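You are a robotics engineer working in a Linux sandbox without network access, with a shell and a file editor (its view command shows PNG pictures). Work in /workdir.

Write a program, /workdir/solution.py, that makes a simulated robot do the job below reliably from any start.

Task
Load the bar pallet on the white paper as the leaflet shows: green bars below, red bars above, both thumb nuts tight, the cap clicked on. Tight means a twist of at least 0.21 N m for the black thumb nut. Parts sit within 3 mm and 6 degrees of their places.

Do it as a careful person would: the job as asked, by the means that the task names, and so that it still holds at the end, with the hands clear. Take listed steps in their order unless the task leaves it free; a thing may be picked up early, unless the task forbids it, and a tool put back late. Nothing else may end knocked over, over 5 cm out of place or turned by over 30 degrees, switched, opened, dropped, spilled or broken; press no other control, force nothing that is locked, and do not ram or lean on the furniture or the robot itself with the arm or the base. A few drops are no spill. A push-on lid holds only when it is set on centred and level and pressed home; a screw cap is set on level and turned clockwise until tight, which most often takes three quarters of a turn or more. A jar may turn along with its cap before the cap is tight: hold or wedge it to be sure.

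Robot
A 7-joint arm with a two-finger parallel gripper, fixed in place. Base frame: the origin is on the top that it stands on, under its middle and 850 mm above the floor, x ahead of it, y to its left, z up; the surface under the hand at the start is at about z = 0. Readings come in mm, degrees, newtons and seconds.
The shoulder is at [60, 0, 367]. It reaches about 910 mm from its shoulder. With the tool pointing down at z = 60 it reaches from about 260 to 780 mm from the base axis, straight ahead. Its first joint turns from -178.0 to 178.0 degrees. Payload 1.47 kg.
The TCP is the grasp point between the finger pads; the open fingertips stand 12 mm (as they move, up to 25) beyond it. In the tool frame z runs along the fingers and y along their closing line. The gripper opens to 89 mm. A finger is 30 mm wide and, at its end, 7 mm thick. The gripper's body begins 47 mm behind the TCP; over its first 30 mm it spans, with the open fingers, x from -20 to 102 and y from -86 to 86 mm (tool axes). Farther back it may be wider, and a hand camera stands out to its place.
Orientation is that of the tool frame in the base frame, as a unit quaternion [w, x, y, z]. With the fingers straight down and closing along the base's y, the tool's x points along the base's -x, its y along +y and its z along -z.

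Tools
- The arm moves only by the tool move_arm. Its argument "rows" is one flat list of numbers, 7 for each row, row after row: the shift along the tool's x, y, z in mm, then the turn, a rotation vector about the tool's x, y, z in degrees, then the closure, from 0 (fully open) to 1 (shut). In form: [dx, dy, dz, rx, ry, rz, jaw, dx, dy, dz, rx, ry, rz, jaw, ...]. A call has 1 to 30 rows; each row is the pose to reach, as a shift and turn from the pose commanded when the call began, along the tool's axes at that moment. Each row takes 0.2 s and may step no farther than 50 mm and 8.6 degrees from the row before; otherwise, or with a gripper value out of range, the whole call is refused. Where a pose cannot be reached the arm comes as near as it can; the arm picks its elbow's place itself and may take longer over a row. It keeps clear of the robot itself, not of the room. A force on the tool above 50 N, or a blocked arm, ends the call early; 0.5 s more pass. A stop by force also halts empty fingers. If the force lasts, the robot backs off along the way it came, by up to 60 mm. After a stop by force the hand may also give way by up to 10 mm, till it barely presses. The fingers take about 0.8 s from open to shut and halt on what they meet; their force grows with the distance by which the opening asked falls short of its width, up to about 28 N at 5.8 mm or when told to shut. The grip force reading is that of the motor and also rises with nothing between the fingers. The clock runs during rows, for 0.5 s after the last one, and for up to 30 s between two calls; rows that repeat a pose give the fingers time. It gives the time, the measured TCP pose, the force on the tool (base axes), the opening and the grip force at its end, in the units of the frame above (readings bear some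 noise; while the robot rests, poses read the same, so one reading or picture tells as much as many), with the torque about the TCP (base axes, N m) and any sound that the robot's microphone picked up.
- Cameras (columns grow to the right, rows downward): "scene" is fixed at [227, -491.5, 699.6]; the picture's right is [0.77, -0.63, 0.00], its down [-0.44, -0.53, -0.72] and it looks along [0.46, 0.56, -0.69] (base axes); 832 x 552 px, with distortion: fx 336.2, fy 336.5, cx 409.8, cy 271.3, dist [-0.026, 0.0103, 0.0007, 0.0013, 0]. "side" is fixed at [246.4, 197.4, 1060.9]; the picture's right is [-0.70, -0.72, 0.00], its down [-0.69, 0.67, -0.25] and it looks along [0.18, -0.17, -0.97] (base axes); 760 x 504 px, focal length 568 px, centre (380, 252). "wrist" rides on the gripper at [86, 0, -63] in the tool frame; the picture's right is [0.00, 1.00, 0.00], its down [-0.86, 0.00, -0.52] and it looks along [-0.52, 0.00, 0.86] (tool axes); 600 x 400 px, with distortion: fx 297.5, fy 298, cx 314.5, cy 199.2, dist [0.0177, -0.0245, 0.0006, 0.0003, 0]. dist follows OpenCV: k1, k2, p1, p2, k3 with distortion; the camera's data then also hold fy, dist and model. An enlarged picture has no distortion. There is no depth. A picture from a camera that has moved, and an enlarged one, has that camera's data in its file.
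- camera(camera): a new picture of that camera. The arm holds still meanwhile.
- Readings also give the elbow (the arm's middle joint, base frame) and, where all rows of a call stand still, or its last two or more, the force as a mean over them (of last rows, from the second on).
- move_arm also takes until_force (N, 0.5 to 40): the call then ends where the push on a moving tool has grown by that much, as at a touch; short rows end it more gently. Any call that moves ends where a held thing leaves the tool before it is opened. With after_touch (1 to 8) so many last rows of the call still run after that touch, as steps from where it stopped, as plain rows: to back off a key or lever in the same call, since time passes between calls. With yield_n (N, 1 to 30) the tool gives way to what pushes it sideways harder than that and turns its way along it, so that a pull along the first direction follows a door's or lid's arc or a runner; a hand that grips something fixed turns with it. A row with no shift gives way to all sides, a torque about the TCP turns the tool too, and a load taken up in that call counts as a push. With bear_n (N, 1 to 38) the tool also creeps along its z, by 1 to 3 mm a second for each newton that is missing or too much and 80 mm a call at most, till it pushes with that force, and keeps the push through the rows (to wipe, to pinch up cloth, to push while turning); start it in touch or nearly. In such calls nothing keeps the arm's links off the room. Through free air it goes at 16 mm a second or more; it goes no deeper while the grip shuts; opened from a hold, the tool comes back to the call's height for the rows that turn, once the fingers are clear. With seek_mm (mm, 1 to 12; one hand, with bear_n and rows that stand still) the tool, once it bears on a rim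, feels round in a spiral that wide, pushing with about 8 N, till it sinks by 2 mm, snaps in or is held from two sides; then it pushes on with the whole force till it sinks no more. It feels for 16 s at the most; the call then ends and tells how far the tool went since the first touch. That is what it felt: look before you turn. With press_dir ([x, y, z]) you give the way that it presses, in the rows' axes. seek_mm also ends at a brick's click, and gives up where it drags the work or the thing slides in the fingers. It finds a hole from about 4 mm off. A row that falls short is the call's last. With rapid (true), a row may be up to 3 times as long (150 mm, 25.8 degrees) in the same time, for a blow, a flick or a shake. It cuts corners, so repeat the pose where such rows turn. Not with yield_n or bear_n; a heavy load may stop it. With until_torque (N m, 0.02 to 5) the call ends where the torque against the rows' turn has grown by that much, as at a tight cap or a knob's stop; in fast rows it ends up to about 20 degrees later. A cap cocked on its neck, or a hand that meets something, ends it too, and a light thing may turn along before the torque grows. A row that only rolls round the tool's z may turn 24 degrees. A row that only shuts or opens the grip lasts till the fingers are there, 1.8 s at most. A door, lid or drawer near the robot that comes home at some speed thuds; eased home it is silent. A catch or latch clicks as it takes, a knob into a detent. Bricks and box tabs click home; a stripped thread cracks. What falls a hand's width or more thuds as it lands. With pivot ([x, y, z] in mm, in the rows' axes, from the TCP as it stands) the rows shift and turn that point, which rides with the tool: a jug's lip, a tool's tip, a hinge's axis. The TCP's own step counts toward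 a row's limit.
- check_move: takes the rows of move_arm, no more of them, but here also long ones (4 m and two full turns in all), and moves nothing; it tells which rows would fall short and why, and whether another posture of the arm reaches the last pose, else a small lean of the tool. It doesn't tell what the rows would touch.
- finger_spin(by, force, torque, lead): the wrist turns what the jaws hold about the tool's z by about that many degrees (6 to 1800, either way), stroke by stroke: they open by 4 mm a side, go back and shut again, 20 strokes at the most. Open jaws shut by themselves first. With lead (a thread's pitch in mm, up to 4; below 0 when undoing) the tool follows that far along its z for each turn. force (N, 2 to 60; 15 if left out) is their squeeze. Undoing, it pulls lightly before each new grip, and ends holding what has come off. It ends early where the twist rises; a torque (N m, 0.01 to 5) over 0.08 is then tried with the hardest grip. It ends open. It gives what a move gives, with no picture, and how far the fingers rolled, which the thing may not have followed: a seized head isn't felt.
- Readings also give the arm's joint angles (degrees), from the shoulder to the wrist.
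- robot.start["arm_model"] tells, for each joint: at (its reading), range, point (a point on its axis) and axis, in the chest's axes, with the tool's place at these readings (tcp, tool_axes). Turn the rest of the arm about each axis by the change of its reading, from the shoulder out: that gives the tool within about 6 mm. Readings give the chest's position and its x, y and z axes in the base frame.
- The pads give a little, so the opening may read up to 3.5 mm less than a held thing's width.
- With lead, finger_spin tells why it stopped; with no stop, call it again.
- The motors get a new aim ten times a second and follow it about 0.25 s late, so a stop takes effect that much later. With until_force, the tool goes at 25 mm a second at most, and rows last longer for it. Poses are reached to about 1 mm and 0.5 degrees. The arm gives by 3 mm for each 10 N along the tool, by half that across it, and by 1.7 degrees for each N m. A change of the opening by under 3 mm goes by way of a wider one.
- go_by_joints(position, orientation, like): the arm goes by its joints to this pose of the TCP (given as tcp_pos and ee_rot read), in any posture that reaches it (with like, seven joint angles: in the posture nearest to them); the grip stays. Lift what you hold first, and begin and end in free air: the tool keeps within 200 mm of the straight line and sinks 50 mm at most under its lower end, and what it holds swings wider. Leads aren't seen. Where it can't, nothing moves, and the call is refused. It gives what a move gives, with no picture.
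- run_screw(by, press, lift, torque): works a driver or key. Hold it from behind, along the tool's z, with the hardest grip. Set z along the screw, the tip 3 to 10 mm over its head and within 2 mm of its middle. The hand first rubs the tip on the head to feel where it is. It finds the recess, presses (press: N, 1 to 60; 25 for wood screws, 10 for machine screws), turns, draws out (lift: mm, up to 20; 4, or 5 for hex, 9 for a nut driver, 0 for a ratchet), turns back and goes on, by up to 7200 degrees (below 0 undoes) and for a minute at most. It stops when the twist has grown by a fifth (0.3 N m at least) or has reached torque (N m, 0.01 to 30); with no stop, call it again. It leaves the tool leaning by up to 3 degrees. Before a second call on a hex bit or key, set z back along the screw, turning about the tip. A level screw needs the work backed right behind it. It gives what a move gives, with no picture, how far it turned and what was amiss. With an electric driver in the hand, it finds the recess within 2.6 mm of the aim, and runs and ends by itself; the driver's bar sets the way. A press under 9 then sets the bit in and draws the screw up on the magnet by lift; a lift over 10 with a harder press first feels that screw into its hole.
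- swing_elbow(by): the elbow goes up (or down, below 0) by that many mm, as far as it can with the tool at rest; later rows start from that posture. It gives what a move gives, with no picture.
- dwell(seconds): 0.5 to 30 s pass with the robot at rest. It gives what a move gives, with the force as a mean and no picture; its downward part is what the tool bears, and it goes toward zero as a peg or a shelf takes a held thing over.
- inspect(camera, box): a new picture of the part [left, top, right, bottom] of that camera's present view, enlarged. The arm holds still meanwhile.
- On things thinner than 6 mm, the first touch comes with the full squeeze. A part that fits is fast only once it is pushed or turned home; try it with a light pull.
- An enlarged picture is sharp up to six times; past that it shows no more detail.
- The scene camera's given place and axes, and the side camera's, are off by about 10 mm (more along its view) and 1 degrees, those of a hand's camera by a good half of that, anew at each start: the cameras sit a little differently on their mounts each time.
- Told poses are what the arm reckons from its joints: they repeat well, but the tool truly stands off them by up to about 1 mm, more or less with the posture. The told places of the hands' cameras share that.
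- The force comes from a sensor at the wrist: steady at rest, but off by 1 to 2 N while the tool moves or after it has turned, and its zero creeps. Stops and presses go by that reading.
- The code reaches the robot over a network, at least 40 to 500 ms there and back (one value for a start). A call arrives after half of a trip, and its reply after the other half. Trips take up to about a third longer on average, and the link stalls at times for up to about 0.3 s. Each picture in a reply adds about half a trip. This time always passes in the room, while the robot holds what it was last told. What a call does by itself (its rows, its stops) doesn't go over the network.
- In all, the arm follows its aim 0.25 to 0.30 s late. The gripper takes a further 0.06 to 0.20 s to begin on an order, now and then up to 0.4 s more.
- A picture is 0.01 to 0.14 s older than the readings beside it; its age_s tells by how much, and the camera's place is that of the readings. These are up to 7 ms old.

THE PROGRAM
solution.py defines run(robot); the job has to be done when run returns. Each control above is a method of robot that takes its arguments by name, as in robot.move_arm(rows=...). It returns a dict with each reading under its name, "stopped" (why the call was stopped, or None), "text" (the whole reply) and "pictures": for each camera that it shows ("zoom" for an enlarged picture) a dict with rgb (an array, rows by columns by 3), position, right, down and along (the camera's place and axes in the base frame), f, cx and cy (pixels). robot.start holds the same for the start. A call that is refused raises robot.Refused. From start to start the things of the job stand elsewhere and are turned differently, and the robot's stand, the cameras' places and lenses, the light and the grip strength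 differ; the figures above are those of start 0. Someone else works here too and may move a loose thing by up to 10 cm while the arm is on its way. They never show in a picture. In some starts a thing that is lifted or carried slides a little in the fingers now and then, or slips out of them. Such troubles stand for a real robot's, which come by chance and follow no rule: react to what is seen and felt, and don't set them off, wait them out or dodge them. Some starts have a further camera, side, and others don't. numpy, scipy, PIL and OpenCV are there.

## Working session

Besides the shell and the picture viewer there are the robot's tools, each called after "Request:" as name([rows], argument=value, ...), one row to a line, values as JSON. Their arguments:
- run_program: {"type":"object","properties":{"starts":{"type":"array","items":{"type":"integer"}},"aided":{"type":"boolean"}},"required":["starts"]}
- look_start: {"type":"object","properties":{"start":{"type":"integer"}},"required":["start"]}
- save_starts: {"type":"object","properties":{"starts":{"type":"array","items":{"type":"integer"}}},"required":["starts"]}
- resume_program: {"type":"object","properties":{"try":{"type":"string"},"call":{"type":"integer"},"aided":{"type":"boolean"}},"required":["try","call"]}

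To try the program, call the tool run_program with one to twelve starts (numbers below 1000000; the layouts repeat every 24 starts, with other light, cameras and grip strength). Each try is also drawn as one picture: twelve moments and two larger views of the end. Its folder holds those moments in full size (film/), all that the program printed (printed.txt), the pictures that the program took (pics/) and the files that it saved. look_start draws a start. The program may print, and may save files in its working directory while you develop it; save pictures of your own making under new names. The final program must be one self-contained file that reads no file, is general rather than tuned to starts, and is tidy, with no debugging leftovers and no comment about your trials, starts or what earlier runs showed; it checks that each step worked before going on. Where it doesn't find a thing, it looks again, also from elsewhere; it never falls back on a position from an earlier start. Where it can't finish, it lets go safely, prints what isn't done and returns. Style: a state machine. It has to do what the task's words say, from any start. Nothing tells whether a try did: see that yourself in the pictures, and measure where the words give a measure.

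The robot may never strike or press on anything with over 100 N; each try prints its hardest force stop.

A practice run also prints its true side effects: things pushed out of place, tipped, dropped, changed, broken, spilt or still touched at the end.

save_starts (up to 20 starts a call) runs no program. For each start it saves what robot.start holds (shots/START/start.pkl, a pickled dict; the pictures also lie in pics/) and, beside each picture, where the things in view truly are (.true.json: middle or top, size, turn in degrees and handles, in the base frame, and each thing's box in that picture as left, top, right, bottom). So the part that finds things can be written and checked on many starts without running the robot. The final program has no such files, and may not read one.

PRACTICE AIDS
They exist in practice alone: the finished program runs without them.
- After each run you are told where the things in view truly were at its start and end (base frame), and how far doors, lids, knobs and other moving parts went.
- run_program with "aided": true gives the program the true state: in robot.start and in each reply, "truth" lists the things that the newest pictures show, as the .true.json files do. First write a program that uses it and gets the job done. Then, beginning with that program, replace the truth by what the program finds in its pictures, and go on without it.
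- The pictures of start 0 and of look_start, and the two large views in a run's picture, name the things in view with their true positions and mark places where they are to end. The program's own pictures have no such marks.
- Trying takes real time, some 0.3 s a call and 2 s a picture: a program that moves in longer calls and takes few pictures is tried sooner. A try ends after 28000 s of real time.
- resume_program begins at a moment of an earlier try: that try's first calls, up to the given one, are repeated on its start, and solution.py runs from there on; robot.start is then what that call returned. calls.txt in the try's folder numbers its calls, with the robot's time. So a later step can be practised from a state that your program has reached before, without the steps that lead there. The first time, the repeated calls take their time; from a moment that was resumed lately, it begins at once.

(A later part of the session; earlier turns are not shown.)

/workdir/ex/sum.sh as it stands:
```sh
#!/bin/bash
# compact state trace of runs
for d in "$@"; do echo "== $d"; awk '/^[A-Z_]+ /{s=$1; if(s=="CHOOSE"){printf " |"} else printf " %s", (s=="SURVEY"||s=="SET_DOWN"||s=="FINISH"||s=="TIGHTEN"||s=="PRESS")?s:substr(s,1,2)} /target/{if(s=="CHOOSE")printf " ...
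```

Request:
run_program(starts=[0,4,7,10,11,13,14,18,19,20,22,23])

```text
start 0: the program ran to its end; ended at 1035 s after 450 calls; force stops 0; side effects: none; picture: runs/016_start0/film.png
truly, at the start (base frame, mm): green anodised bar middle [335.0, 33.0, 17.0], turned -134.0 degrees; green anodised bar middle [300.0, -3.0, 17.0], turned -136.0 degrees; green anodised bar middle [264.0, -38.0, 17.0], turned -135.0 degrees; green anodised bar middle [229.0, -73.0, 17.0], turned -137.0 degrees; green anodised bar middle [189.0, -238.0, 13.0], turned 17.0 degrees; red anodised bar middle [429.0, -61.0, 17.0], turned -136.0 degrees; red anodised bar middle [393.0, -96.0, 17.0], turned -134.0 degrees; red anodised bar middle [482.0, -226.0, 13.0], turned -136.0 degrees; red anodised bar middle [395.0, -303.0, 13.0], turned 75.0 degrees; red anodised bar middle [287.0, -202.0, 17.0], turned -136.0 degrees; yellow divider middle [802.0, 71.0, 22.0], turned -135.0 degrees; white strap middle [625.0, -105.0, 20.0], turned -135.0 degrees; black thumb nut middle [581.0, 54.0, 8.0], turned 131.0 degrees; black thumb nut middle [663.0, 161.0, 8.0], turned -75.0 degrees; blue cap middle [502.0, -27.0, 9.0], turned -151.0 degrees; bar pallet middle [474.0, 166.0, 46.0], turned -135.0 degrees
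truly, at the end (base frame, mm): green anodised bar middle [443.0, 135.0, 25.0], turned 44.0 degrees; green anodised bar middle [472.0, 164.0, 25.0], turned -135.0 degrees; green anodised bar middle [530.0, 222.0, 25.0], turned -136.0 degrees; green anodised bar middle [414.0, 106.0, 25.0], turned -135.0 degrees; green anodised bar middle [500.0, 193.0, 25.0], turned 46.0 degrees; red anodised bar middle [443.0, 134.0, 58.0], turned 47.0 degrees; red anodised bar middle [501.0, 193.0, 58.0], turned 47.0 degrees; red anodised bar middle [472.0, 164.0, 58.0], turned -137.0 degrees; red anodised bar middle [414.0, 105.0, 58.0], turned -136.0 degrees; red anodised bar middle [530.0, 222.0, 58.0], turned -135.0 degrees; yellow divider middle [472.0, 163.0, 43.0], turned -135.0 degrees; white strap middle [471.0, 163.0, 74.0], turned -135.0 degrees; black thumb nut middle [404.0, 115.0, 86.0], turned 172.0 degrees; black thumb nut middle [520.0, 231.0, 86.0], turned -16.0 degrees; blue cap middle [462.0, 173.0, 88.0], turned 166.0 degrees; bar pallet middle [472.0, 164.0, 46.0], turned -135.0 degrees
Done: the pallet is loaded, both nuts are tight and the cap has clicked on.

start 4: the program ran to its end; ended at 833 s after 473 calls; force stops 0; side effects: paper was pushed out of place; picture: runs/016_start4/film.png
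truly, at the start (base frame, mm): green anodised bar middle [214.0, 260.0, 17.0], turned -89.0 degrees; green anodised bar middle [262.0, 56.0, 17.0], turned -94.0 degrees; green anodised bar middle [214.0, 160.0, 17.0], turned -90.0 degrees; green anodised bar middle [462.0, 130.0, 13.0], turned -163.0 degrees; green anodised bar middle [338.0, 114.0, 17.0], turned -90.0 degrees; red anodised bar middle [346.0, 260.0, 17.0], turned -91.0 degrees; red anodised bar middle [537.0, 159.0, 13.0], turned 1.0 degrees; red anodised bar middle [341.0, 185.0, 17.0], turned -54.0 degrees; red anodised bar middle [221.0, -34.0, 13.0], turned -179.0 degrees; red anodised bar middle [440.0, -42.0, 13.0], turned 124.0 degrees; yellow divider middle [513.0, 615.0, 22.0], turned -90.0 degrees; white strap middle [513.0, 365.0, 20.0], turned -90.0 degrees; black thumb nut middle [374.0, 428.0, 8.0], turned -121.0 degrees; black thumb nut middle [403.0, 580.0, 8.0], turned -131.0 degrees; blue cap middle [347.0, 602.0, 9.0], turned -20.0 degrees; network lead middle [420.0, -174.0, 37.0]
truly, at the end (base frame, mm): green anodised bar middle [254.0, 444.0, 25.0], turned -116.0 degrees; green anodised bar middle [289.0, 517.0, 25.0], turned -115.0 degrees; green anodised bar middle [220.0, 369.0, 25.0], turned -115.0 degrees; green anodised bar middle [237.0, 407.0, 25.0], turned 64.0 degrees; green anodised bar middle [272.0, 480.0, 25.0], turned 66.0 degrees; red anodised bar middle [238.0, 407.0, 58.0], turned 64.0 degrees; red anodised bar middle [492.0, 2.0, 13.0], turned 135.0 degrees; red anodised bar middle [289.0, 518.0, 58.0], turned -116.0 degrees; red anodised bar middle [221.0, -34.0, 13.0], turned -179.0 degrees; red anodised bar middle [220.0, 369.0, 58.0], turned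 -113.0 degrees; yellow divider middle [255.0, 443.0, 43.0], turned -115.0 degrees; white strap middle [513.0, 365.0, 20.0], turned -90.0 degrees; black thumb nut middle [374.0, 428.0, 8.0], turned -121.0 degrees; black thumb nut middle [403.0, 580.0, 8.0], turned -131.0 degrees; blue cap middle [347.0, 602.0, 9.0], turned -20.0 degrees; network lead middle [420.0, -174.0, 37.0]
Not done. Still to put on: 3 x red, 1 x strap, 2 x nut, 1 x cap

start 7: the program ran to its end; ended at 1098 s after 535 calls; force stops 0; side effects: none; picture: runs/016_start7/film.png
truly, at the start (base frame, mm): green anodised bar middle [214.0, 160.0, 17.0], turned -89.0 degrees; green anodised bar middle [214.0, 110.0, 17.0], turned -91.0 degrees; green anodised bar middle [176.0, -130.0, 13.0], turned 89.0 degrees; green anodised bar middle [214.0, 10.0, 17.0], turned -92.0 degrees; green anodised bar middle [204.0, -47.0, 17.0], turned -95.0 degrees; red anodised bar middle [364.0, 113.0, 17.0], turned 27.0 degrees; red anodised bar middle [590.0, 39.0, 13.0], turned 63.0 degrees; red anodised bar middle [368.0, 286.0, 13.0], turned -151.0 degrees; red anodised bar middle [389.0, -8.0, 17.0], turned -6.0 degrees; red anodised bar middle [493.0, -94.0, 13.0], turned 88.0 degrees; yellow divider middle [517.0, 514.0, 22.0], turned -90.0 degrees; white strap middle [517.0, 264.0, 20.0], turned -90.0 degrees; black thumb nut middle [360.0, 382.0, 8.0], turned -112.0 degrees; black thumb nut middle [430.0, 396.0, 16.0], turned -176.0 degrees; blue cap middle [452.0, 190.0, 17.0], turned -3.0 degrees; bar pallet middle [218.0, 352.0, 46.0], turned -90.0 degrees
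truly, at the end (base frame, mm): green anodised bar middle [218.0, 354.0, 25.0], turned -93.0 degrees; green anodised bar middle [224.0, 436.0, 25.0], turned -94.0 degrees; green anodised bar middle [220.0, 394.0, 25.0], turned 87.0 degrees; green anodised bar middle [216.0, 313.0, 25.0], turned 85.0 degrees; green anodised bar middle [212.0, 272.0, 25.0], turned -94.0 degrees; red anodised bar middle [218.0, 354.0, 58.0], turned -94.0 degrees; red anodised bar middle [224.0, 436.0, 58.0], turned -94.0 degrees; red anodised bar middle [215.0, 313.0, 58.0], turned 84.0 degrees; red anodised bar middle [212.0, 272.0, 58.0], turned -94.0 degrees; red anodised bar middle [222.0, 395.0, 58.0], turned 84.0 degrees; yellow divider middle [219.0, 354.0, 43.0], turned -94.0 degrees; white strap middle [218.0, 354.0, 74.0], turned -94.0 degrees; black thumb nut middle [198.0, 273.0, 86.0], turned -57.0 degrees; black thumb nut middle [210.0, 436.0, 86.0], turned -59.0 degrees; blue cap middle [204.0, 355.0, 88.0], turned -8.0 degrees; bar pallet middle [218.0, 354.0, 46.0], turned -94.0 degrees
truly, parts that move: feeder ram slides from 0 (shut) to 124 (open) mm: 0 at the start, 0 to 0 on the way, 0 at the end
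Done: the pallet is loaded, both nuts are tight and the cap has clicked on.

start 10: the program ran to its end; ended at 1101 s after 490 calls; force stops 0; side effects: none; picture: runs/016_start10/film.png
truly, at the start (base frame, mm): green anodised bar middle [260.0, -214.0, 17.0], turned -179.0 degrees; green anodised bar middle [210.0, -214.0, 17.0], turned 179.0 degrees; green anodised bar middle [160.0, -214.0, 17.0], turned -180.0 degrees; green anodised bar middle [110.0, -214.0, 17.0], turned 178.0 degrees; green anodised bar middle [-33.0, -344.0, 13.0], turned -58.0 degrees; red anodised bar middle [571.0, -366.0, 13.0], turned 122.0 degrees; red anodised bar middle [109.0, -429.0, 13.0], turned -90.0 degrees; red anodised bar middle [160.0, -346.0, 17.0], turned -180.0 degrees; red anodised bar middle [110.0, -346.0, 17.0], turned -178.0 degrees; red anodised bar middle [204.0, -498.0, 13.0], turned 174.0 degrees; yellow divider middle [615.0, -513.0, 22.0], turned -180.0 degrees; white strap middle [365.0, -513.0, 20.0], turned -180.0 degrees; black thumb nut middle [419.0, -370.0, 8.0], turned 102.0 degrees; black thumb nut middle [273.0, -398.0, 12.0], turned 70.0 degrees; blue cap middle [294.0, -446.0, 17.0], turned -114.0 degrees; desk computer middle [-225.0, -323.0, 224.0], turned 180.0 degrees
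truly, at the end (base frame, mm): green anodised bar middle [410.0, -217.0, 25.0], turned -9.0 degrees; green anodised bar middle [491.0, -229.0, 25.0], turned -7.0 degrees; green anodised bar middle [369.0, -212.0, 25.0], turned 172.0 degrees; green anodised bar middle [531.0, -236.0, 25.0], turned 172.0 degrees; green anodised bar middle [450.0, -223.0, 25.0], turned 171.0 degrees; red anodised bar middle [491.0, -230.0, 58.0], turned -8.0 degrees; red anodised bar middle [409.0, -218.0, 58.0], turned -6.0 degrees; red anodised bar middle [450.0, -223.0, 58.0], turned 170.0 degrees; red anodised bar middle [531.0, -235.0, 58.0], turned 174.0 degrees; red anodised bar middle [369.0, -212.0, 58.0], turned 174.0 degrees; yellow divider middle [450.0, -224.0, 43.0], turned 172.0 degrees; white strap middle [450.0, -224.0, 74.0], turned 171.0 degrees; black thumb nut middle [371.0, -198.0, 86.0], turned -86.0 degrees; black thumb nut middle [533.0, -222.0, 86.0], turned 153.0 degrees; blue cap middle [452.0, -210.0, 88.0], turned -152.0 degrees; bar pallet middle [450.0, -224.0, 46.0], turned 172.0 degrees
Done: the pallet is loaded, both nuts are tight and the cap has clicked on.

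start 11: the program ran to its end; ended at 251 s after 171 calls; force stops 0; side effects: none; picture: runs/016_start11/film.png
truly, at the start (base frame, mm): green anodised bar middle [334.0, 44.0, 17.0], turned -133.0 degrees; green anodised bar middle [300.0, 8.0, 17.0], turned -135.0 degrees; green anodised bar middle [265.0, -28.0, 17.0], turned -134.0 degrees; green anodised bar middle [230.0, -64.0, 17.0], turned -136.0 degrees; green anodised bar middle [177.0, -227.0, 13.0], turned -179.0 degrees; red anodised bar middle [429.0, -48.0, 17.0], turned -135.0 degrees; red anodised bar middle [395.0, -84.0, 17.0], turned -133.0 degrees; red anodised bar middle [455.0, -252.0, 13.0], turned -74.0 degrees; red anodised bar middle [325.0, -156.0, 17.0], turned -132.0 degrees; red anodised bar middle [291.0, -192.0, 17.0], turned -135.0 degrees; yellow divider middle [798.0, 64.0, 22.0], turned -135.0 degrees; white strap middle [621.0, -112.0, 20.0], turned -135.0 degrees; black thumb nut middle [583.0, 61.0, 8.0], turned 173.0 degrees; black thumb nut middle [640.0, 142.0, 8.0], turned 22.0 degrees; blue cap middle [519.0, -11.0, 9.0], turned 102.0 degrees; bar tray middle [312.0, -74.0, 5.0], turned -134.0 degrees
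truly, at the end (base frame, mm): green anodised bar middle [332.0, 42.0, 17.0], turned -130.0 degrees; green anodised bar middle [299.0, 8.0, 17.0], turned -134.0 degrees; green anodised bar middle [265.0, -28.0, 17.0], turned -134.0 degrees; green anodised bar middle [230.0, -64.0, 17.0], turned -136.0 degrees; green anodised bar middle [177.0, -227.0, 13.0], turned -179.0 degrees; red anodised bar middle [429.0, -48.0, 17.0], turned -135.0 degrees; red anodised bar middle [395.0, -84.0, 17.0], turned -133.0 degrees; red anodised bar middle [455.0, -252.0, 13.0], turned -74.0 degrees; red anodised bar middle [325.0, -156.0, 17.0], turned -132.0 degrees; red anodised bar middle [291.0, -192.0, 17.0], turned -135.0 degrees; yellow divider middle [798.0, 64.0, 22.0], turned -135.0 degrees; white strap middle [621.0, -112.0, 20.0], turned -135.0 degrees; black thumb nut middle [583.0, 61.0, 8.0], turned 173.0 degrees; black thumb nut middle [640.0, 142.0, 8.0], turned 22.0 degrees; blue cap middle [519.0, -11.0, 9.0], turned 102.0 degrees; bar tray middle [313.0, -74.0, 5.0], turned -134.0 degrees
Not done. Still to put on: 5 x green, 1 x divider, 5 x red, 1 x strap, 2 x nut, 1 x cap

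start 13: the program ran to its end; ended at 973 s after 488 calls; force stops 0; side effects: none; picture: runs/016_start13/film.png
truly, at the start (base frame, mm): green anodised bar middle [214.0, 260.0, 17.0], turned -89.0 degrees; green anodised bar middle [324.0, 47.0, 17.0], turned 92.0 degrees; green anodised bar middle [214.0, 160.0, 17.0], turned -90.0 degrees; green anodised bar middle [214.0, 110.0, 17.0], turned -92.0 degrees; green anodised bar middle [191.0, -16.0, 13.0], turned -127.0 degrees; red anodised bar middle [361.0, 474.0, 13.0], turned 20.0 degrees; red anodised bar middle [494.0, 128.0, 13.0], turned -14.0 degrees; red anodised bar middle [346.0, 160.0, 17.0], turned -90.0 degrees; red anodised bar middle [358.0, 246.0, 17.0], turned -135.0 degrees; red anodised bar middle [356.0, -53.0, 13.0], turned 111.0 degrees; yellow divider middle [519.0, 610.0, 22.0], turned -90.0 degrees; white strap middle [520.0, 360.0, 20.0], turned -90.0 degrees; black thumb nut middle [361.0, 588.0, 8.0], turned -26.0 degrees; black thumb nut middle [447.0, 304.0, 16.0], turned 44.0 degrees; blue cap middle [400.0, 377.0, 9.0], turned -97.0 degrees; bar pallet middle [218.0, 452.0, 46.0], turned -90.0 degrees
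truly, at the end (base frame, mm): green anodised bar middle [217.0, 412.0, 25.0], turned 88.0 degrees; green anodised bar middle [218.0, 494.0, 25.0], turned 90.0 degrees; green anodised bar middle [219.0, 453.0, 25.0], turned -90.0 degrees; green anodised bar middle [218.0, 371.0, 25.0], turned -91.0 degrees; green anodised bar middle [219.0, 535.0, 25.0], turned -91.0 degrees; red anodised bar middle [218.0, 412.0, 58.0], turned 91.0 degrees; red anodised bar middle [217.0, 371.0, 58.0], turned -90.0 degrees; red anodised bar middle [218.0, 453.0, 58.0], turned -91.0 degrees; red anodised bar middle [219.0, 494.0, 58.0], turned 91.0 degrees; red anodised bar middle [219.0, 535.0, 58.0], turned -90.0 degrees; yellow divider middle [219.0, 453.0, 43.0], turned -91.0 degrees; white strap middle [219.0, 454.0, 74.0], turned -91.0 degrees; black thumb nut middle [205.0, 535.0, 86.0], turned 35.0 degrees; black thumb nut middle [203.0, 371.0, 86.0], turned 102.0 degrees; blue cap middle [204.0, 453.0, 88.0], turned 52.0 degrees; bar pallet middle [218.0, 453.0, 46.0], turned -91.0 degrees
Done: the pallet is loaded, both nuts are tight and the cap has clicked on.

start 14: the program ran to its end; ended at 1418 s after 825 calls; force stops 0; side effects: none; picture: runs/016_start14/film.png
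truly, at the start (base frame, mm): green anodised bar middle [194.0, -109.0, 17.0], turned -134.0 degrees; green anodised bar middle [158.0, -144.0, 17.0], turned -136.0 degrees; green anodised bar middle [123.0, -180.0, 17.0], turned -135.0 degrees; green anodised bar middle [88.0, -215.0, 17.0], turned -137.0 degrees; green anodised bar middle [52.0, -250.0, 17.0], turned -134.0 degrees; red anodised bar middle [287.0, -202.0, 17.0], turned -136.0 degrees; red anodised bar middle [252.0, -238.0, 17.0], turned -134.0 degrees; red anodised bar middle [173.0, -322.0, 17.0], turned 179.0 degrees; red anodised bar middle [280.0, -448.0, 13.0], turned -40.0 degrees; red anodised bar middle [16.0, -354.0, 13.0], turned 170.0 degrees; yellow divider middle [656.0, -69.0, 22.0], turned -135.0 degrees; white strap middle [479.0, -246.0, 20.0], turned -135.0 degrees; black thumb nut middle [477.0, -36.0, 8.0], turned 47.0 degrees; black thumb nut middle [394.0, -155.0, 8.0], turned -34.0 degrees; blue cap middle [485.0, 106.0, 9.0], turned -45.0 degrees; bar pallet middle [332.0, 24.0, 46.0], turned -135.0 degrees
truly, at the end (base frame, mm): green anodised bar middle [301.0, -2.0, 25.0], turned 43.0 degrees; green anodised bar middle [391.0, 82.0, 25.0], turned -136.0 degrees; green anodised bar middle [270.0, -30.0, 25.0], turned -137.0 degrees; green anodised bar middle [331.0, 26.0, 25.0], turned -136.0 degrees; green anodised bar middle [360.0, 53.0, 25.0], turned 42.0 degrees; red anodised bar middle [270.0, -30.0, 58.0], turned -137.0 degrees; red anodised bar middle [301.0, -2.0, 58.0], turned 42.0 degrees; red anodised bar middle [360.0, 53.0, 58.0], turned 43.0 degrees; red anodised bar middle [390.0, 82.0, 58.0], turned -135.0 degrees; red anodised bar middle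 [330.0, 27.0, 58.0], turned -136.0 degrees; yellow divider middle [330.0, 26.0, 43.0], turned -137.0 degrees; white strap middle [330.0, 26.0, 74.0], turned -137.0 degrees; black thumb nut middle [381.0, 92.0, 86.0], turned -124.0 degrees; black thumb nut middle [367.0, -97.0, 8.0], turned 162.0 degrees; blue cap middle [485.0, 106.0, 9.0], turned -45.0 degrees; bar pallet middle [330.0, 26.0, 46.0], turned -137.0 degrees
truly, parts that move: feeder ram slides from 0 (shut) to 124 (open) mm: 0 at the start, 0 to 0 on the way, 0 at the end
Not done. Still to put on: 1 x nut, 1 x cap

start 18: the program ran to its end; ended at 1255 s after 564 calls; force stops 0; side effects: none; picture: runs/016_start18/film.png
truly, at the start (base frame, mm): green anodised bar middle [152.0, -208.0, 13.0], turned 106.0 degrees; green anodised bar middle [214.0, 10.0, 17.0], turned -91.0 degrees; green anodised bar middle [516.0, -58.0, 13.0], turned -92.0 degrees; green anodised bar middle [384.0, -249.0, 13.0], turned 94.0 degrees; green anodised bar middle [214.0, -140.0, 17.0], turned -89.0 degrees; red anodised bar middle [337.0, 279.0, 13.0], turned 36.0 degrees; red anodised bar middle [346.0, 10.0, 17.0], turned -89.0 degrees; red anodised bar middle [346.0, -40.0, 17.0], turned -90.0 degrees; red anodised bar middle [346.0, -90.0, 17.0], turned -88.0 degrees; red anodised bar middle [346.0, -140.0, 17.0], turned -91.0 degrees; yellow divider middle [513.0, 415.0, 22.0], turned -90.0 degrees; white strap middle [513.0, 165.0, 20.0], turned -90.0 degrees; black thumb nut middle [376.0, 161.0, 8.0], turned 17.0 degrees; black thumb nut middle [454.0, 485.0, 16.0], turned -68.0 degrees; blue cap middle [434.0, 73.0, 17.0], turned 156.0 degrees; desk computer middle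 [323.0, -425.0, 224.0], turned -90.0 degrees
truly, at the end (base frame, mm): green anodised bar middle [217.0, 212.0, 25.0], turned 87.0 degrees; green anodised bar middle [215.0, 171.0, 25.0], turned -91.0 degrees; green anodised bar middle [217.0, 253.0, 25.0], turned 13.0 degrees; green anodised bar middle [218.0, 293.0, 25.0], turned 89.0 degrees; green anodised bar middle [220.0, 334.0, 25.0], turned -92.0 degrees; red anodised bar middle [217.0, 212.0, 58.0], turned 87.0 degrees; red anodised bar middle [215.0, 170.0, 58.0], turned -91.0 degrees; red anodised bar middle [220.0, 334.0, 58.0], turned -92.0 degrees; red anodised bar middle [217.0, 252.0, 58.0], turned -91.0 degrees; red anodised bar middle [220.0, 293.0, 58.0], turned 90.0 degrees; yellow divider middle [218.0, 253.0, 43.0], turned -91.0 degrees; white strap middle [218.0, 253.0, 74.0], turned -92.0 degrees; black thumb nut middle [206.0, 335.0, 87.0], turned 130.0 degrees; black thumb nut middle [202.0, 171.0, 86.0], turned 109.0 degrees; blue cap middle [204.0, 253.0, 88.0], turned -110.0 degrees; bar pallet middle [218.0, 253.0, 46.0], turned -92.0 degrees
truly, parts that move: feeder ram slides from 0 (shut) to 124 (open) mm: 0 at the start, 0 to 0 on the way, 0 at the end
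Done: the pallet is loaded, both nuts are tight and the cap has clicked on.

start 19: the program ran to its end; ended at 1088 s after 499 calls; force stops 0; side effects: none; picture: runs/016_start19/film.png
truly, at the start (base frame, mm): green anodised bar middle [335.0, 33.0, 17.0], turned -134.0 degrees; green anodised bar middle [300.0, -3.0, 17.0], turned -136.0 degrees; green anodised bar middle [264.0, -38.0, 17.0], turned -135.0 degrees; green anodised bar middle [229.0, -73.0, 17.0], turned -137.0 degrees; green anodised bar middle [218.0, -256.0, 13.0], turned 169.0 degrees; red anodised bar middle [554.0, 48.0, 13.0], turned 163.0 degrees; red anodised bar middle [493.0, -280.0, 13.0], turned 2.0 degrees; red anodised bar middle [386.0, -59.0, 17.0], turned 135.0 degrees; red anodised bar middle [322.0, -167.0, 17.0], turned -133.0 degrees; red anodised bar middle [121.0, -181.0, 13.0], turned -177.0 degrees; yellow divider middle [798.0, 72.0, 22.0], turned -135.0 degrees; white strap middle [621.0, -105.0, 20.0], turned -135.0 degrees; black thumb nut middle [711.0, 237.0, 8.0], turned 113.0 degrees; black thumb nut middle [505.0, -31.0, 8.0], turned -35.0 degrees; blue cap middle [709.0, 103.0, 17.0], turned -70.0 degrees; network lead middle [175.0, -420.0, 37.0]
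truly, at the end (base frame, mm): green anodised bar middle [469.0, 164.0, 25.0], turned -131.0 degrees; green anodised bar middle [495.0, 195.0, 25.0], turned 51.0 degrees; green anodised bar middle [522.0, 226.0, 25.0], turned -130.0 degrees; green anodised bar middle [417.0, 101.0, 25.0], turned -131.0 degrees; green anodised bar middle [443.0, 133.0, 25.0], turned 49.0 degrees; red anodised bar middle [443.0, 133.0, 58.0], turned 50.0 degrees; red anodised bar middle [416.0, 101.0, 58.0], turned -130.0 degrees; red anodised bar middle [496.0, 195.0, 58.0], turned 50.0 degrees; red anodised bar middle [469.0, 164.0, 58.0], turned -130.0 degrees; red anodised bar middle [523.0, 226.0, 58.0], turned -131.0 degrees; yellow divider middle [470.0, 164.0, 43.0], turned -130.0 degrees; white strap middle [470.0, 164.0, 74.0], turned -131.0 degrees; black thumb nut middle [406.0, 110.0, 86.0], turned -140.0 degrees; black thumb nut middle [512.0, 235.0, 86.0], turned 44.0 degrees; blue cap middle [459.0, 173.0, 88.0], turned -105.0 degrees; bar pallet middle [469.0, 164.0, 46.0], turned -130.0 degrees
Done: the pallet is loaded, both nuts are tight and the cap has clicked on.

start 20: the program ran to its end; ended at 989 s after 476 calls; force stops 0; side effects: none; picture: runs/016_start20/film.png
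truly, at the start (base frame, mm): green anodised bar middle [214.0, 260.0, 17.0], turned -89.0 degrees; green anodised bar middle [360.0, 374.0, 13.0], turned -8.0 degrees; green anodised bar middle [511.0, 60.0, 13.0], turned -98.0 degrees; green anodised bar middle [313.0, -41.0, 13.0], turned -56.0 degrees; green anodised bar middle [214.0, 60.0, 17.0], turned -89.0 degrees; red anodised bar middle [181.0, -32.0, 13.0], turned -75.0 degrees; red anodised bar middle [346.0, 210.0, 17.0], turned -89.0 degrees; red anodised bar middle [512.0, 164.0, 13.0], turned -80.0 degrees; red anodised bar middle [346.0, 110.0, 17.0], turned -88.0 degrees; red anodised bar middle [346.0, 60.0, 17.0], turned -91.0 degrees; yellow divider middle [513.0, 615.0, 22.0], turned -90.0 degrees; white strap middle [513.0, 365.0, 20.0], turned -90.0 degrees; black thumb nut middle [385.0, 520.0, 8.0], turned 96.0 degrees; black thumb nut middle [417.0, 409.0, 13.0], turned -23.0 degrees; blue cap middle [434.0, 268.0, 17.0], turned -179.0 degrees; desk computer middle [323.0, -225.0, 224.0], turned -90.0 degrees
truly, at the end (base frame, mm): green anodised bar middle [231.0, 489.0, 25.0], turned 83.0 degrees; green anodised bar middle [220.0, 408.0, 25.0], turned 82.0 degrees; green anodised bar middle [225.0, 449.0, 25.0], turned -99.0 degrees; green anodised bar middle [215.0, 367.0, 25.0], turned -98.0 degrees; green anodised bar middle [237.0, 530.0, 25.0], turned -98.0 degrees; red anodised bar middle [232.0, 489.0, 58.0], turned 82.0 degrees; red anodised bar middle [220.0, 408.0, 58.0], turned 84.0 degrees; red anodised bar middle [214.0, 367.0, 58.0], turned -100.0 degrees; red anodised bar middle [225.0, 448.0, 58.0], turned -98.0 degrees; red anodised bar middle [237.0, 530.0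, 57.0], turned -98.0 degrees; yellow divider middle [226.0, 448.0, 43.0], turned -98.0 degrees; white strap middle [226.0, 449.0, 74.0], turned -98.0 degrees; black thumb nut middle [201.0, 369.0, 86.0], turned 81.0 degrees; black thumb nut middle [223.0, 532.0, 86.0], turned 138.0 degrees; blue cap middle [212.0, 450.0, 88.0], turned -37.0 degrees; bar pallet middle [226.0, 448.0, 46.0], turned -98.0 degrees
Done: the pallet is loaded, both nuts are tight and the cap has clicked on.

start 22: the program ran to its end; ended at 940 s after 453 calls; force stops 0; side effects: none; picture: runs/016_start22/film.png
truly, at the start (base frame, mm): green anodised bar middle [260.0, -214.0, 17.0], turned -179.0 degrees; green anodised bar middle [350.0, -373.0, 13.0], turned 117.0 degrees; green anodised bar middle [160.0, -214.0, 17.0], turned 180.0 degrees; green anodised bar middle [110.0, -214.0, 17.0], turned 178.0 degrees; green anodised bar middle [171.0, -507.0, 13.0], turned -37.0 degrees; red anodised bar middle [260.0, -346.0, 17.0], turned 179.0 degrees; red anodised bar middle [210.0, -346.0, 17.0], turned -179.0 degrees; red anodised bar middle [-43.0, -189.0, 13.0], turned 103.0 degrees; red anodised bar middle [-19.0, -323.0, 13.0], turned 40.0 degrees; red anodised bar middle [60.0, -346.0, 17.0], turned 179.0 degrees; yellow divider middle [624.0, -520.0, 22.0], turned -179.0 degrees; white strap middle [374.0, -527.0, 20.0], turned -179.0 degrees; black thumb nut middle [472.0, -357.0, 8.0], turned -129.0 degrees; black thumb nut middle [699.0, -286.0, 8.0], turned 179.0 degrees; blue cap middle [613.0, -385.0, 9.0], turned -3.0 degrees; bar pallet middle [452.0, -218.0, 46.0], turned 180.0 degrees
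truly, at the end (base frame, mm): green anodised bar middle [490.0, -221.0, 25.0], turned 9.0 degrees; green anodised bar middle [409.0, -232.0, 25.0], turned 7.0 degrees; green anodised bar middle [368.0, -238.0, 25.0], turned -172.0 degrees; green anodised bar middle [530.0, -216.0, 25.0], turned -173.0 degrees; green anodised bar middle [449.0, -226.0, 25.0], turned -173.0 degrees; red anodised bar middle [408.0, -233.0, 58.0], turned 9.0 degrees; red anodised bar middle [368.0, -238.0, 58.0], turned -172.0 degrees; red anodised bar middle [531.0, -216.0, 57.0], turned -173.0 degrees; red anodised bar middle [489.0, -222.0, 58.0], turned 10.0 degrees; red anodised bar middle [449.0, -227.0, 58.0], turned -174.0 degrees; yellow divider middle [449.0, -227.0, 43.0], turned -173.0 degrees; white strap middle [450.0, -227.0, 74.0], turned -172.0 degrees; black thumb nut middle [366.0, -224.0, 86.0], turned -62.0 degrees; black thumb nut middle [529.0, -202.0, 86.0], turned -80.0 degrees; blue cap middle [447.0, -213.0, 88.0], turned -19.0 degrees; bar pallet middle [449.0, -227.0, 46.0], turned -172.0 degrees
Done: the pallet is loaded, both nuts are tight and the cap has clicked on.

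start 23: the program ran to its end; ended at 1120 s after 613 calls; force stops 1, the hardest at 50 N; side effects: paper was pushed out of place; picture: runs/016_start23/film.png
truly, at the start (base frame, mm): green anodised bar middle [214.0, 260.0, 17.0], turned -89.0 degrees; green anodised bar middle [214.0, 210.0, 17.0], turned -91.0 degrees; green anodised bar middle [214.0, 160.0, 17.0], turned -90.0 degrees; green anodised bar middle [214.0, 110.0, 17.0], turned -92.0 degrees; green anodised bar middle [209.0, -27.0, 13.0], turned -104.0 degrees; red anodised bar middle [365.0, 454.0, 13.0], turned -13.0 degrees; red anodised bar middle [346.0, 210.0, 17.0], turned -89.0 degrees; red anodised bar middle [421.0, -39.0, 13.0], turned 67.0 degrees; red anodised bar middle [357.0, 96.0, 17.0], turned 90.0 degrees; red anodised bar middle [484.0, 186.0, 13.0], turned 89.0 degrees; yellow divider middle [518.0, 619.0, 22.0], turned -88.0 degrees; white strap middle [525.0, 369.0, 20.0], turned -88.0 degrees; black thumb nut middle [458.0, 628.0, 16.0], turned -173.0 degrees; black thumb nut middle [361.0, 352.0, 8.0], turned 162.0 degrees; blue cap middle [278.0, 724.0, 9.0], turned 30.0 degrees; bar tray middle [280.0, 160.0, 5.0], turned -90.0 degrees
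truly, at the end (base frame, mm): green anodised bar middle [239.0, 409.0, 30.0], turned -106.0 degrees; green anodised bar middle [251.0, 448.0, 28.0], turned 75.0 degrees; green anodised bar middle [229.0, 369.0, 31.0], turned 74.0 degrees; green anodised bar middle [262.0, 487.0, 26.0], turned -106.0 degrees; green anodised bar middle [218.0, 329.0, 33.0], turned -105.0 degrees; red anodised bar middle [240.0, 410.0, 63.0], turned -106.0 degrees; red anodised bar middle [229.0, 370.0, 64.0], turned 76.0 degrees; red anodised bar middle [262.0, 489.0, 59.0], turned -106.0 degrees; red anodised bar middle [251.0, 448.0, 61.0], turned 76.0 degrees; red anodised bar middle [218.0, 331.0, 66.0], turned -108.0 degrees; yellow divider middle [240.0, 409.0, 48.0], turned -106.0 degrees; white strap middle [240.0, 410.0, 79.0], turned -105.0 degrees; black thumb nut middle [458.0, 628.0, 16.0], turned -173.0 degrees; black thumb nut middle [205.0, 335.0, 94.0], turned -157.0 degrees; blue cap middle [278.0, 724.0, 9.0], turned 30.0 degrees; bar pallet middle [240.0, 409.0, 51.0], turned -106.0 degrees
Not done. Still to put on: 2 x nut, 1 x cap
```

```bash
cd /workdir && ex/sum.sh runs/016_* && cat ex/seg.sh
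```

```text
== runs/016_start0
 SURVEY |g .(0.8) |g .(0.6) |g ~(0.2) |g ~(0.7) |g AP PI AL SET_DOWN |g .(-0.1) |d .(1.3) |r ~(-0.2) |r .(0.0) |r .(0.4) |r .(0.4) |r .(0.0) |s .(1.0) |n AP PI AL IN TIGHTEN(9.1)(4.4)(0.1) CH(0.0) |n AP PI AL IN~ TIGHTEN(8.6)(3.9)(-0.3) CH(-0.3) |c AP PI AL IN PRESS CH(1.6) | FINISH
== runs/016_start10
 SURVEY |g .(-1.7) |g .(-1.2) |g .(-1.2) |g AP PI AL IN~ AL IN~ CH(-1.7) |g AP PI AL IN AL IN AL IN CH(-0.6) |d .(-0.5) |r ~(-1.2) |r .(-1.2) |r .(-1.9) |r AP PI AL IN AL IN CH(-1.8) |r .(-1.5) |s .(-1.2) |n AP PI AL IN TIGHTEN(6.9)(2.5)(-1.5)(-1.8) CH(-1.7) |n AP PI AL IN TIGHTEN(7.3)(2.4)(-1.4)(-1.6) CH(-1.3) |c AP PI AL IN PRESS CH(-0.1) | FINISH
== runs/016_start11
 SURVEY |g AP PI AP PI AP PI AP PI AP PI AP PI AP PI AP PI AP PI AP PI AP PI AP PI AP PI AP PI FINISH
== runs/016_start13
 SURVEY |g .(-0.1) |g .(-0.5) |g .(-0.4) |g AP PI AL SET_DOWN |g .(-0.7) |g AP PI AP PI AP PI AL SET_DOWN |g ~(1.1) |d .(0.7) |r .(-0.6) |r .(0.2) |r .(-0.2) |r .(-0.3) |r ~(-0.2) |s .(0.0) |n AP PI AL IN TIGHTEN(8.5)(3.8)(0.4) CH(0.3) |n AP PI AL IN TIGHTEN(9.0)(4.0)(0.1) CH(-0.3) |c AP PI AL IN PRESS CH(1.4) | FINISH
== runs/016_start14
 SURVEY |g .(-0.1) |g .(-0.7) |g AP PI AL SET_DOWN |g .(-0.4) |g AP PI AL SET_DOWN |g ~(-0.4) |g AP PI AL SET_DOWN |g AP PI AL SURVEY |g .(1.0) |d .(1.6) |r .(-0.1) |r ~(0.4) |r .(0.3) |r .(0.0) |r .(0.6) |s .(4.2) |n AP PI AL IN TIGHTEN(9.4)(4.2)(0.2) CH(-0.3) |n AP PI AL SET_DOWN |n AP PI AL SET_DOWN |n AP PI AL SET_DOWN |n AP PI AL SET_DOWN |n AP PI AL SET_DOWN |n AP PI AL SET_DOWN |n AP PI AL SET_DOWN |n AP PI AL SURVEY |n AP PI AP PI AP PI AP PI AP PI AP PI AL SET_DOWN!THUD SURVEY |n FINISH
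== runs/016_start18
 SURVEY |g .(0.3) |g AP PI AP |g AP PI AL SURVEY |g .(0.7) |g .(0.0) |g ~(1.3) |g AP PI AL SET_DOWN |g ~(-0.1) |d AP PI AL SURVEY |d .(1.1) |r .(0.4) |r .(0.0) |r .(0.4) |r .(0.4) |r .(0.1) |s .(4.4) |n AP PI AL IN TIGHTEN(8.7)(4.3)(0.9) CH(0.9) |n AP PI AL IN TIGHTEN(9.3)(7.2)(4.0)(1.6)(0.7) CH(0.2) |c AP PI AL IN PRESS CH(1.4) | FINISH
== runs/016_start19
 SURVEY |g .(0.3) |g .(-0.4) |g .(0.7) |g .(1.0) |g AP PI AL SET_DOWN |g .(-0.9) |d AP PI AL IN AL IN CH(1.1) |r .(0.2) |r ~(-0.2) |r AP |r .(0.2) |r .(-0.4) |r AP PI AL IN~~ AL IN~ AL IN~ AL IN~ CH(-0.4) |s .(0.2) |n AP PI AL IN TIGHTEN(8.5)(3.7)(-0.3) CH(-0.5) |n AP PI AL IN TIGHTEN(9.1)(4.1)(-0.5) CH(-0.3) |c AP PI AL IN PRESS CH(0.9) | FINISH
== runs/016_start20
 SURVEY |g .(0.3) |g .(-0.9) |g .(0.3) |g .(-0.1) |g AP PI AL SET_DOWN |g ~(0.3) |d .(0.3) |r .(-0.4) |r .(-0.4) |r .(0.6) |r .(-0.2) |r .(0.1) |s .(-0.1) |n AP PI AL IN TIGHTEN(8.6)(3.9)(-0.1) CH(0.1) |n AP PI AL SET_DOWN |n AP PI AL IN TIGHTEN(8.8)(4.0)(-0.1) CH(-0.6) |c AP PI AL IN PRESS CH(1.5) | FINISH
== runs/016_start22
 SURVEY |g .(0.4) |g .(0.6) |g .(0.7) |g .(-0.5) |g .(0.6) |d .(1.0) |r .(0.5) |r .(-0.6) |r .(-0.5) |r .(0.5) |r AP PI AL SET_DOWN |r ~(1.1) |s .(0.8) |n AP PI AL IN TIGHTEN(8.9)(3.9)(-0.1) CH(-0.4) |n AP PI AL IN~ TIGHTEN(9.7)(4.4)(0.0) CH(0.0) |c AP PI AL IN PRESS CH(1.8) | FINISH
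== runs/016_start23
 SURVEY |g .(0.1) |g AP PI AL AL IN CH(-0.1) |g AP!R |g ~(0.2) |g AP PI AL SET_DOWN |g .(-0.4) |g AP PI AL SET_DOWN |g .(0.0) |d .(0.6) |r ~(-0.4) |r .(-0.8) |r .(0.1) |r .(0.3) |r ~(0.1) |s .(0.3) |n AP PI AL IN~ TIGHTEN(9.1)(4.5)(None) SURVEY |n AP PI AL SURVEY |n AP PI AL SURVEY |n AP PI AL SURVEY |n AP PI!50N AL FINISH
== runs/016_start4
 SURVEY |g .(0.3) |g ~(0.4) |g .(-0.0) |g AP PI AL IN~ AL IN~ CH(0.3) |g AP PI AL IN AL IN~ CH(0.6) |d .(1.0) |r AP PI AL SURVEY |r .(0.7) |r ~(None) SURVEY |r AP PI AL AL IN~ CH(0.2) |r AP PI AL IN~~ AL AL IN~~ AL AL AL IN~~ AL AL AL AL AL AL AL AL FINISH SET_DOWN
== runs/016_start7
 SURVEY |g AP PI AL AL IN CH(0.6) |g .(0.7) |g AP PI AL SET_DOWN |g ~(0.2) |g AP PI ~(0.4) |g AP PI AL SET_DOWN |g .(0.0) |d .(0.0) |r .(0.3) |r .(-0.3) |r AP PI AL SURVEY |r .(0.9) |r AP PI AL AL IN CH(0.1) |r .(0.1) |s .(0.5) |n AP PI AL IN TIGHTEN(9.8)(4.5)(0.5) CH(0.3) |n AP PI AL IN TIGHTEN(9.0)(4.4)(0.3) CH(0.0) |c AP PI AL IN PRESS CH(1.9) | FINISH
#!/bin/bash
# seg.sh dir from to : log lines between call numbers
awk -v a=$2 -v b=$3 '/^   #[0-9]/{n=substr($1,2)+0} n>=a&&n<=b' /workdir/runs/$1/log.txt | grep -v " camera \| inspect " | sed "s/'until_force': /uf/; s/stopped in row/row/; s/'//g; s/  */ /g; s/move_a/mv/; s/go_by_/go/; s/touchw.*/touch/" | cut -c1-${4:-150}
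```

```bash
cd /workdir && grep -n "pallet True\|pallet False\|^[A-Z]* \|on pin\|seek" runs/016_start4/log.txt | grep -v "CHOOSE\|APPROACH\|PICK" | sed "s/'//g; s/  */ /g" | cut -c1-190 | head -120
```

```text
1:SURVEY 
2: #1 camera {camera: scene}
3: #2 camera {camera: side}
4: #3 6s move_a [460.6 38.2 380.1] F [0.1 0.2 0.1] o 88.8 
5: #4 7s move_a [354. 148.9 380. ] F [ 0.1 0. -0.3] o 88.8 
6: #5 9s go_by_ [354.4 148.7 379.9] F [1.7 0.1 0.2] o 88.8 [ 27 -29 0 135 0 74 -90] 
7: #7 camera {camera: wrist}
8: #8 inspect {camera: wrist, box: [224, 229, 326, 297]}
9: #9 inspect {camera: wrist, box: [264, 302, 366, 370]}
10: #10 20s go_by_ [354.2 148.9 379.8] F [2.8 0.2 0.5] o 88.8 [ 24 -29 2 135 1 74 89] 
11: #12 camera {camera: wrist}
12: #13 inspect {camera: wrist, box: [184, 193, 286, 261]}
13: #14 26s go_by_ [218.4 452.6 380. ] F [3.2 0.1 0.8] o 88.8 [ 65 0 6 108 0 72 90] 
14: #16 camera {camera: wrist}
15: #17 inspect {camera: wrist, box: [25, 88, 127, 156]}
16: #18 inspect {camera: wrist, box: [121, 0, 223, 68]}
17: #19 31s go_by_ [216.9 453.5 210.2] F [3.2 0.3 0.9] o 88.8 [ 71 11 0 124 0 45 90] 
18: #21 camera {camera: wrist}
19: #22 38s go_by_ [217.4 453.8 210.4] F [ 0.4 0.2 -0.4] o 88.8 [ 71 11 0 124 0 45 -90] 
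20: #24 camera {camera: wrist}
21: #25 inspect {camera: wrist, box: [420, 211, 522, 279]}
22: #26 43s go_by_ [217.5 453.1 380.1] F [ 0.9 0.2 -0.3] o 88.8 [ 69 0 2 108 0 72 -90] 
23: #28 camera {camera: wrist}
24: #29 inspect {camera: wrist, box: [180, 332, 282, 400]}
25: mount [-3.5, -2.6, -3.2, -0.2, 0.3, -0.7] pallet ([217.2 453.1 -0.8] y90.1 t0.1, (0.91), 792)
26: cap [345.9 603.6 8.5] y0.0 t0.3 1.0 0.77
27: green [462.8 131. 11.8] y107.0 t0.5 1.0 0.93
28: red [537.4 160.1 11.6] y-88.6 t0.8 1.0 0.93
29: green [213.9 160.6 14.9] y-179.9 t0.2 0.99 0.79
30: red [441.1 -42.2 10.6] y34.5 t0.2 0.98 0.96
31: red [221.2 -34. 10.6] y91.7 t0.5 0.97 0.91
32: nut [373.8 429.7 6.7] y-0.0 t0.4 0.97 0.96
33: red [345.8 260.9 15.3] y179.2 t0.4 0.97 0.8
34: divider [512.9 617. 19. ] y90.1 t0.2 0.96 0.88
35: strap [512.7 366.3 19.3] y90.0 t0.6 0.95 0.87
36: green [213.6 260.8 15.4] y-178.8 t0.6 0.91 0.75
37: nut [401.7 580.8 7.7] y0.0 t0.4 0.9 0.81
38: green [338.3 114.7 15.3] y180.0 t0.3 0.89 0.77
39: red [341.1 185.8 14.9] y-143.9 t0.5 0.86 0.77
40: green [262.3 55.9 14. ] y175.8 t0.3 0.85 0.71
42: target green [462.8 131. 11.8] y107.0 t0.5 1.0 tool [458.9 144.5 37.2] y107.0 t0.5 cpu 0.1
44: #30 54s go_by_ [338.5 300.1 272.8] F [1.3 0.2 0.2] o 88.8 [ 44 -8 3 135 1 53 -87] 
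45: #31 56s go_by_ [459.6 145. 165. ] F [ 2.4 -0.1 -0.2] o 88.8 [ 19 8 1 137 0 35 -87] 
46: #33 camera {camera: wrist}
47: target green [462. 131. 12.3] y107.0 t0.5 0.98 tool [457.9 144.2 37.8] y107.0 t0.5 cpu 0.6
49: #34 60s move_a [458.5 144.3 80.1] F [1.9 0.3 0.3] o 37.6 
50: #36 63s move_a [458.4 144.2 38.2] F [0.2 0. 0.1] o 37.6 {until_force: 7} 
51: #37 64s move_a [458.4 144.2 38.3] F [ 0.7 -0.4 0.1] o 24.8 
52: #38 66s move_a [458. 143.9 67.8] F [ 0. 0.3 -2.3] o 24.8 
53: #39 67s move_a [457.9 143.2 165.4] F [ 0.1 -0.2 -1.7] o 24.8 
54:ALIGN green
55: #40 71s go_by_ [231. 412.3 166.7] F [ 1.4 0.3 -1.3] o 24.8 [ 65 11 3 133 -1 36 68] 
56: #41 72s move_a [231.1 412.3 146.9] F [ 1.5 0.2 -1.1] o 24.8 
57: #43 camera {camera: wrist}
58: held [-13.6 -0.1 25.5 -0. -0.2 -0.3] 0.91
59: pallet True [217.6 452.5 -0.7] y90.1 t0.1 0.88
60: pin 1 goal [231.2 411.4 49.4] y-0.2 t0.3
61:INSERT green
62: #44 75s move_a [231.4 411. 121.2] F [ 1.2 -0.4 -1.4] o 24.8 
63: #45 78s move_a [231.6 411. 55.1] F [ 0.1 0.4 -1.7] o 24.8 {until_force: 7} 
64: #46 80s move_a [231.6 410.8 50.4] F [-0.2 -0.6 0.5] o 24.8 {until_force: 7} STOP stopped in row 6: touchws line, as far along as the tool got 
65:CHECK green
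66: #47 82s move_a [231. 411.4 50.4] F [ 0.1 0. -0.1] o 32.4 
67: #48 84s move_a [231. 411.5 165.2] F [-0.3 0. -0.4] o 32.4 
68: #50 camera {camera: wrist}
69: pallet True [217.6 453.1 -0.7] y90.2 t0.1 0.88
70: on pin 0.3 ((0.61), [-0.0, -0.5])
72: target green [213.6 260.8 15.4] y-178.8 t0.6 0.91 tool [199.7 260.3 40.8] y1.2 t0.6 cpu 0.3
74: #51 87s go_by_ [199.6 258.7 165.4] F [ 0.3 0.1 -0.1] o 32.4 [ 62 -16 -1 164 0 31 60] 
75: #53 camera {camera: wrist}
76: target green [214. 260.5 16. ] y-178.9 t0.5 0.97 tool [199.8 260.3 41.3] y1.1 t0.5 cpu 0.3
78: #54 90s move_a [199.6 259.8 83.7] F [-0.2 0. 0.6] o 38.4 
79: #56 93s move_a [200. 260.5 42.1] F [ 0.2 -0.2 0. ] o 38.4 {until_force: 7} 
80: #57 94s move_a [199.8 260.5 41.8] F [-0.5 -0.1 -0.3] o 24.8 
81: #58 95s move_a [199.7 259.5 71.3] F [ 0. 0. -1.7] o 24.8 
82: #59 97s move_a [198.6 260.4 165.5] F [-0.3 0.2 -1.9] o 24.8 
83:ALIGN green
84: #60 98s go_by_ [203.9 453.6 166.3] F [ 0.5 -0.1 -1.8] o 24.8 [ 71 15 2 127 -1 38 73] 
85: #61 100s move_a [204. 452.9 147.3] F [-0.1 -0.1 -1.4] o 24.8 
86: #63 camera {camera: wrist}
87: held [16.3 -0.5 23.4 -0. -0.1 -0. ] 0.64
88: pallet True [217.6 452.9 -0.6] y90.2 t0.1 0.87
89: pin 2 goal [201.2 452.5 47.2] y0.1 t0.2
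90:INSERT green
91: #64 102s move_a [201.4 452.3 129.1] F [-0.1 -0.2 -1.6] o 24.8 
92: #65 104s move_a [201.6 453.1 127.4] F [0.2 0.1 0.1] o 24.8 {until_force: 7} STOP stopped in row 3: touchws line, as far along as the tool got 
93: #66 115s move_a [203.1 452.6 49.8] F [-0.3 -0.4 4.4] o 24.8 {bear_n: 6, seek_mm: 4} {the tool went since the first touch: [1.9, -0.4, -77.4]}
94: #67 116s move_a [203.2 452.1 49.9] F [0. 1.6 0.3] o 24.8 
95: #68 117s move_a [203.7 451.9 49.4] F [-0.1 -0.1 1.3] o 24.8 {until_force: 13} STOP stopped in row 5: touchws line, as far along as the tool got 
96:CHECK green
97: #69 119s move_a [203. 451.7 49.4] F [0. 0.5 0.2] o 32.0 
98: #70 121s move_a [203.3 451.3 164.8] F [-0.1 -0.3 0.2] o 32.4 
99: #72 camera {camera: wrist}
100: pallet True [217.5 450.8 -0.6] y90.3 t0.1 0.87
101: on pin 0.4 ((0.63), [0.0, 0.5])
103: target green [336.4 113.5 13.4] y179.5 t1.1 0.84 tool [322.5 113.1 38.9] y-0.5 t1.1 cpu 0.3
105: #73 125s go_by_ [263. 281.3 165.2] F [ 0. -0.1 -0.2] o 32.4 [ 49 -5 5 154 1 31 54] 
106: #74 126s go_by_ [322.7 111.2 164.8] F [0.4 0.3 0.1] o 32.4 [ 22 -17 0 166 2 32 21] 
107: #76 camera {camera: wrist}
108: target green [338. 114.1 15.3] y-179.9 t0.4 0.73 tool [323.8 114.1 40.6] y0.1 t0.4 cpu 0.7
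110: #77 131s move_a [324.4 113.9 83.2] F [-0.3 0. -0.1] o 38.4 
111: #79 133s move_a [324.3 113.9 40.5] F [ 0.2 -0.4 0.3] o 38.4 {until_force: 7} 
112: #80 135s move_a [324.1 113.9 40.5] F [-0.8 0. 0.7] o 24.8 
113: #81 136s move_a [323.8 113.6 70.3] F [ 0. -0.4 -1.6] o 24.8 
114: #82 138s move_a [323. 114. 165.4] F [ 0.1 -0.2 -1.4] o 24.8 
115:ALIGN green
116: #83 140s go_by_ [277.5 303. 165.7] F [-0.8 -0.3 -1.7] o 24.8 [ 46 -1 9 148 0 32 -36] 
117: #84 142s go_by_ [231.1 492.3 166.5] F [-3.1 0.2 -2.4] o 24.8 [ 68 22 3 116 -2 42 -108] 
118: #85 143s move_a [230.8 491.8 145.9] F [-3.8 -0.2 -2.3] o 24.8 
119: #87 camera {camera: wrist}
120: held [15.1 0.3 24.1 0. -0.1 -0.1] 0.86
121: pallet True [217.1 450.8 -0.6] y90.2 t0.1 0.85
122: pin 3 goal [232.1 491.6 47.9] y-179.9 t0.1
123:INSERT green
124: #88 146s move_a [232.3 491.1 119.9] F [-3.2 -0.5 -2.5] o 24.8 
125: #89 150s move_a [232.1 491.4 54.3] F [-2. -0.1 -1.4] o 24.8 {until_force: 7} 
126: #90 152s move_a [233.3 492.1 48.8] F [0.1 0. 0.1] o 24.8 {until_force: 7} STOP stopped in row 6: touchws line, as far along as the tool got 
127:CHECK green
128: #91 153s move_a [232.5 492.3 49.1] F [-0.1 2.6 -0.5] o 32.0 
129: #92 155s move_a [232.2 490.7 164.4] F [ 0.1 -0.3 -0.2] o 32.4 
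```

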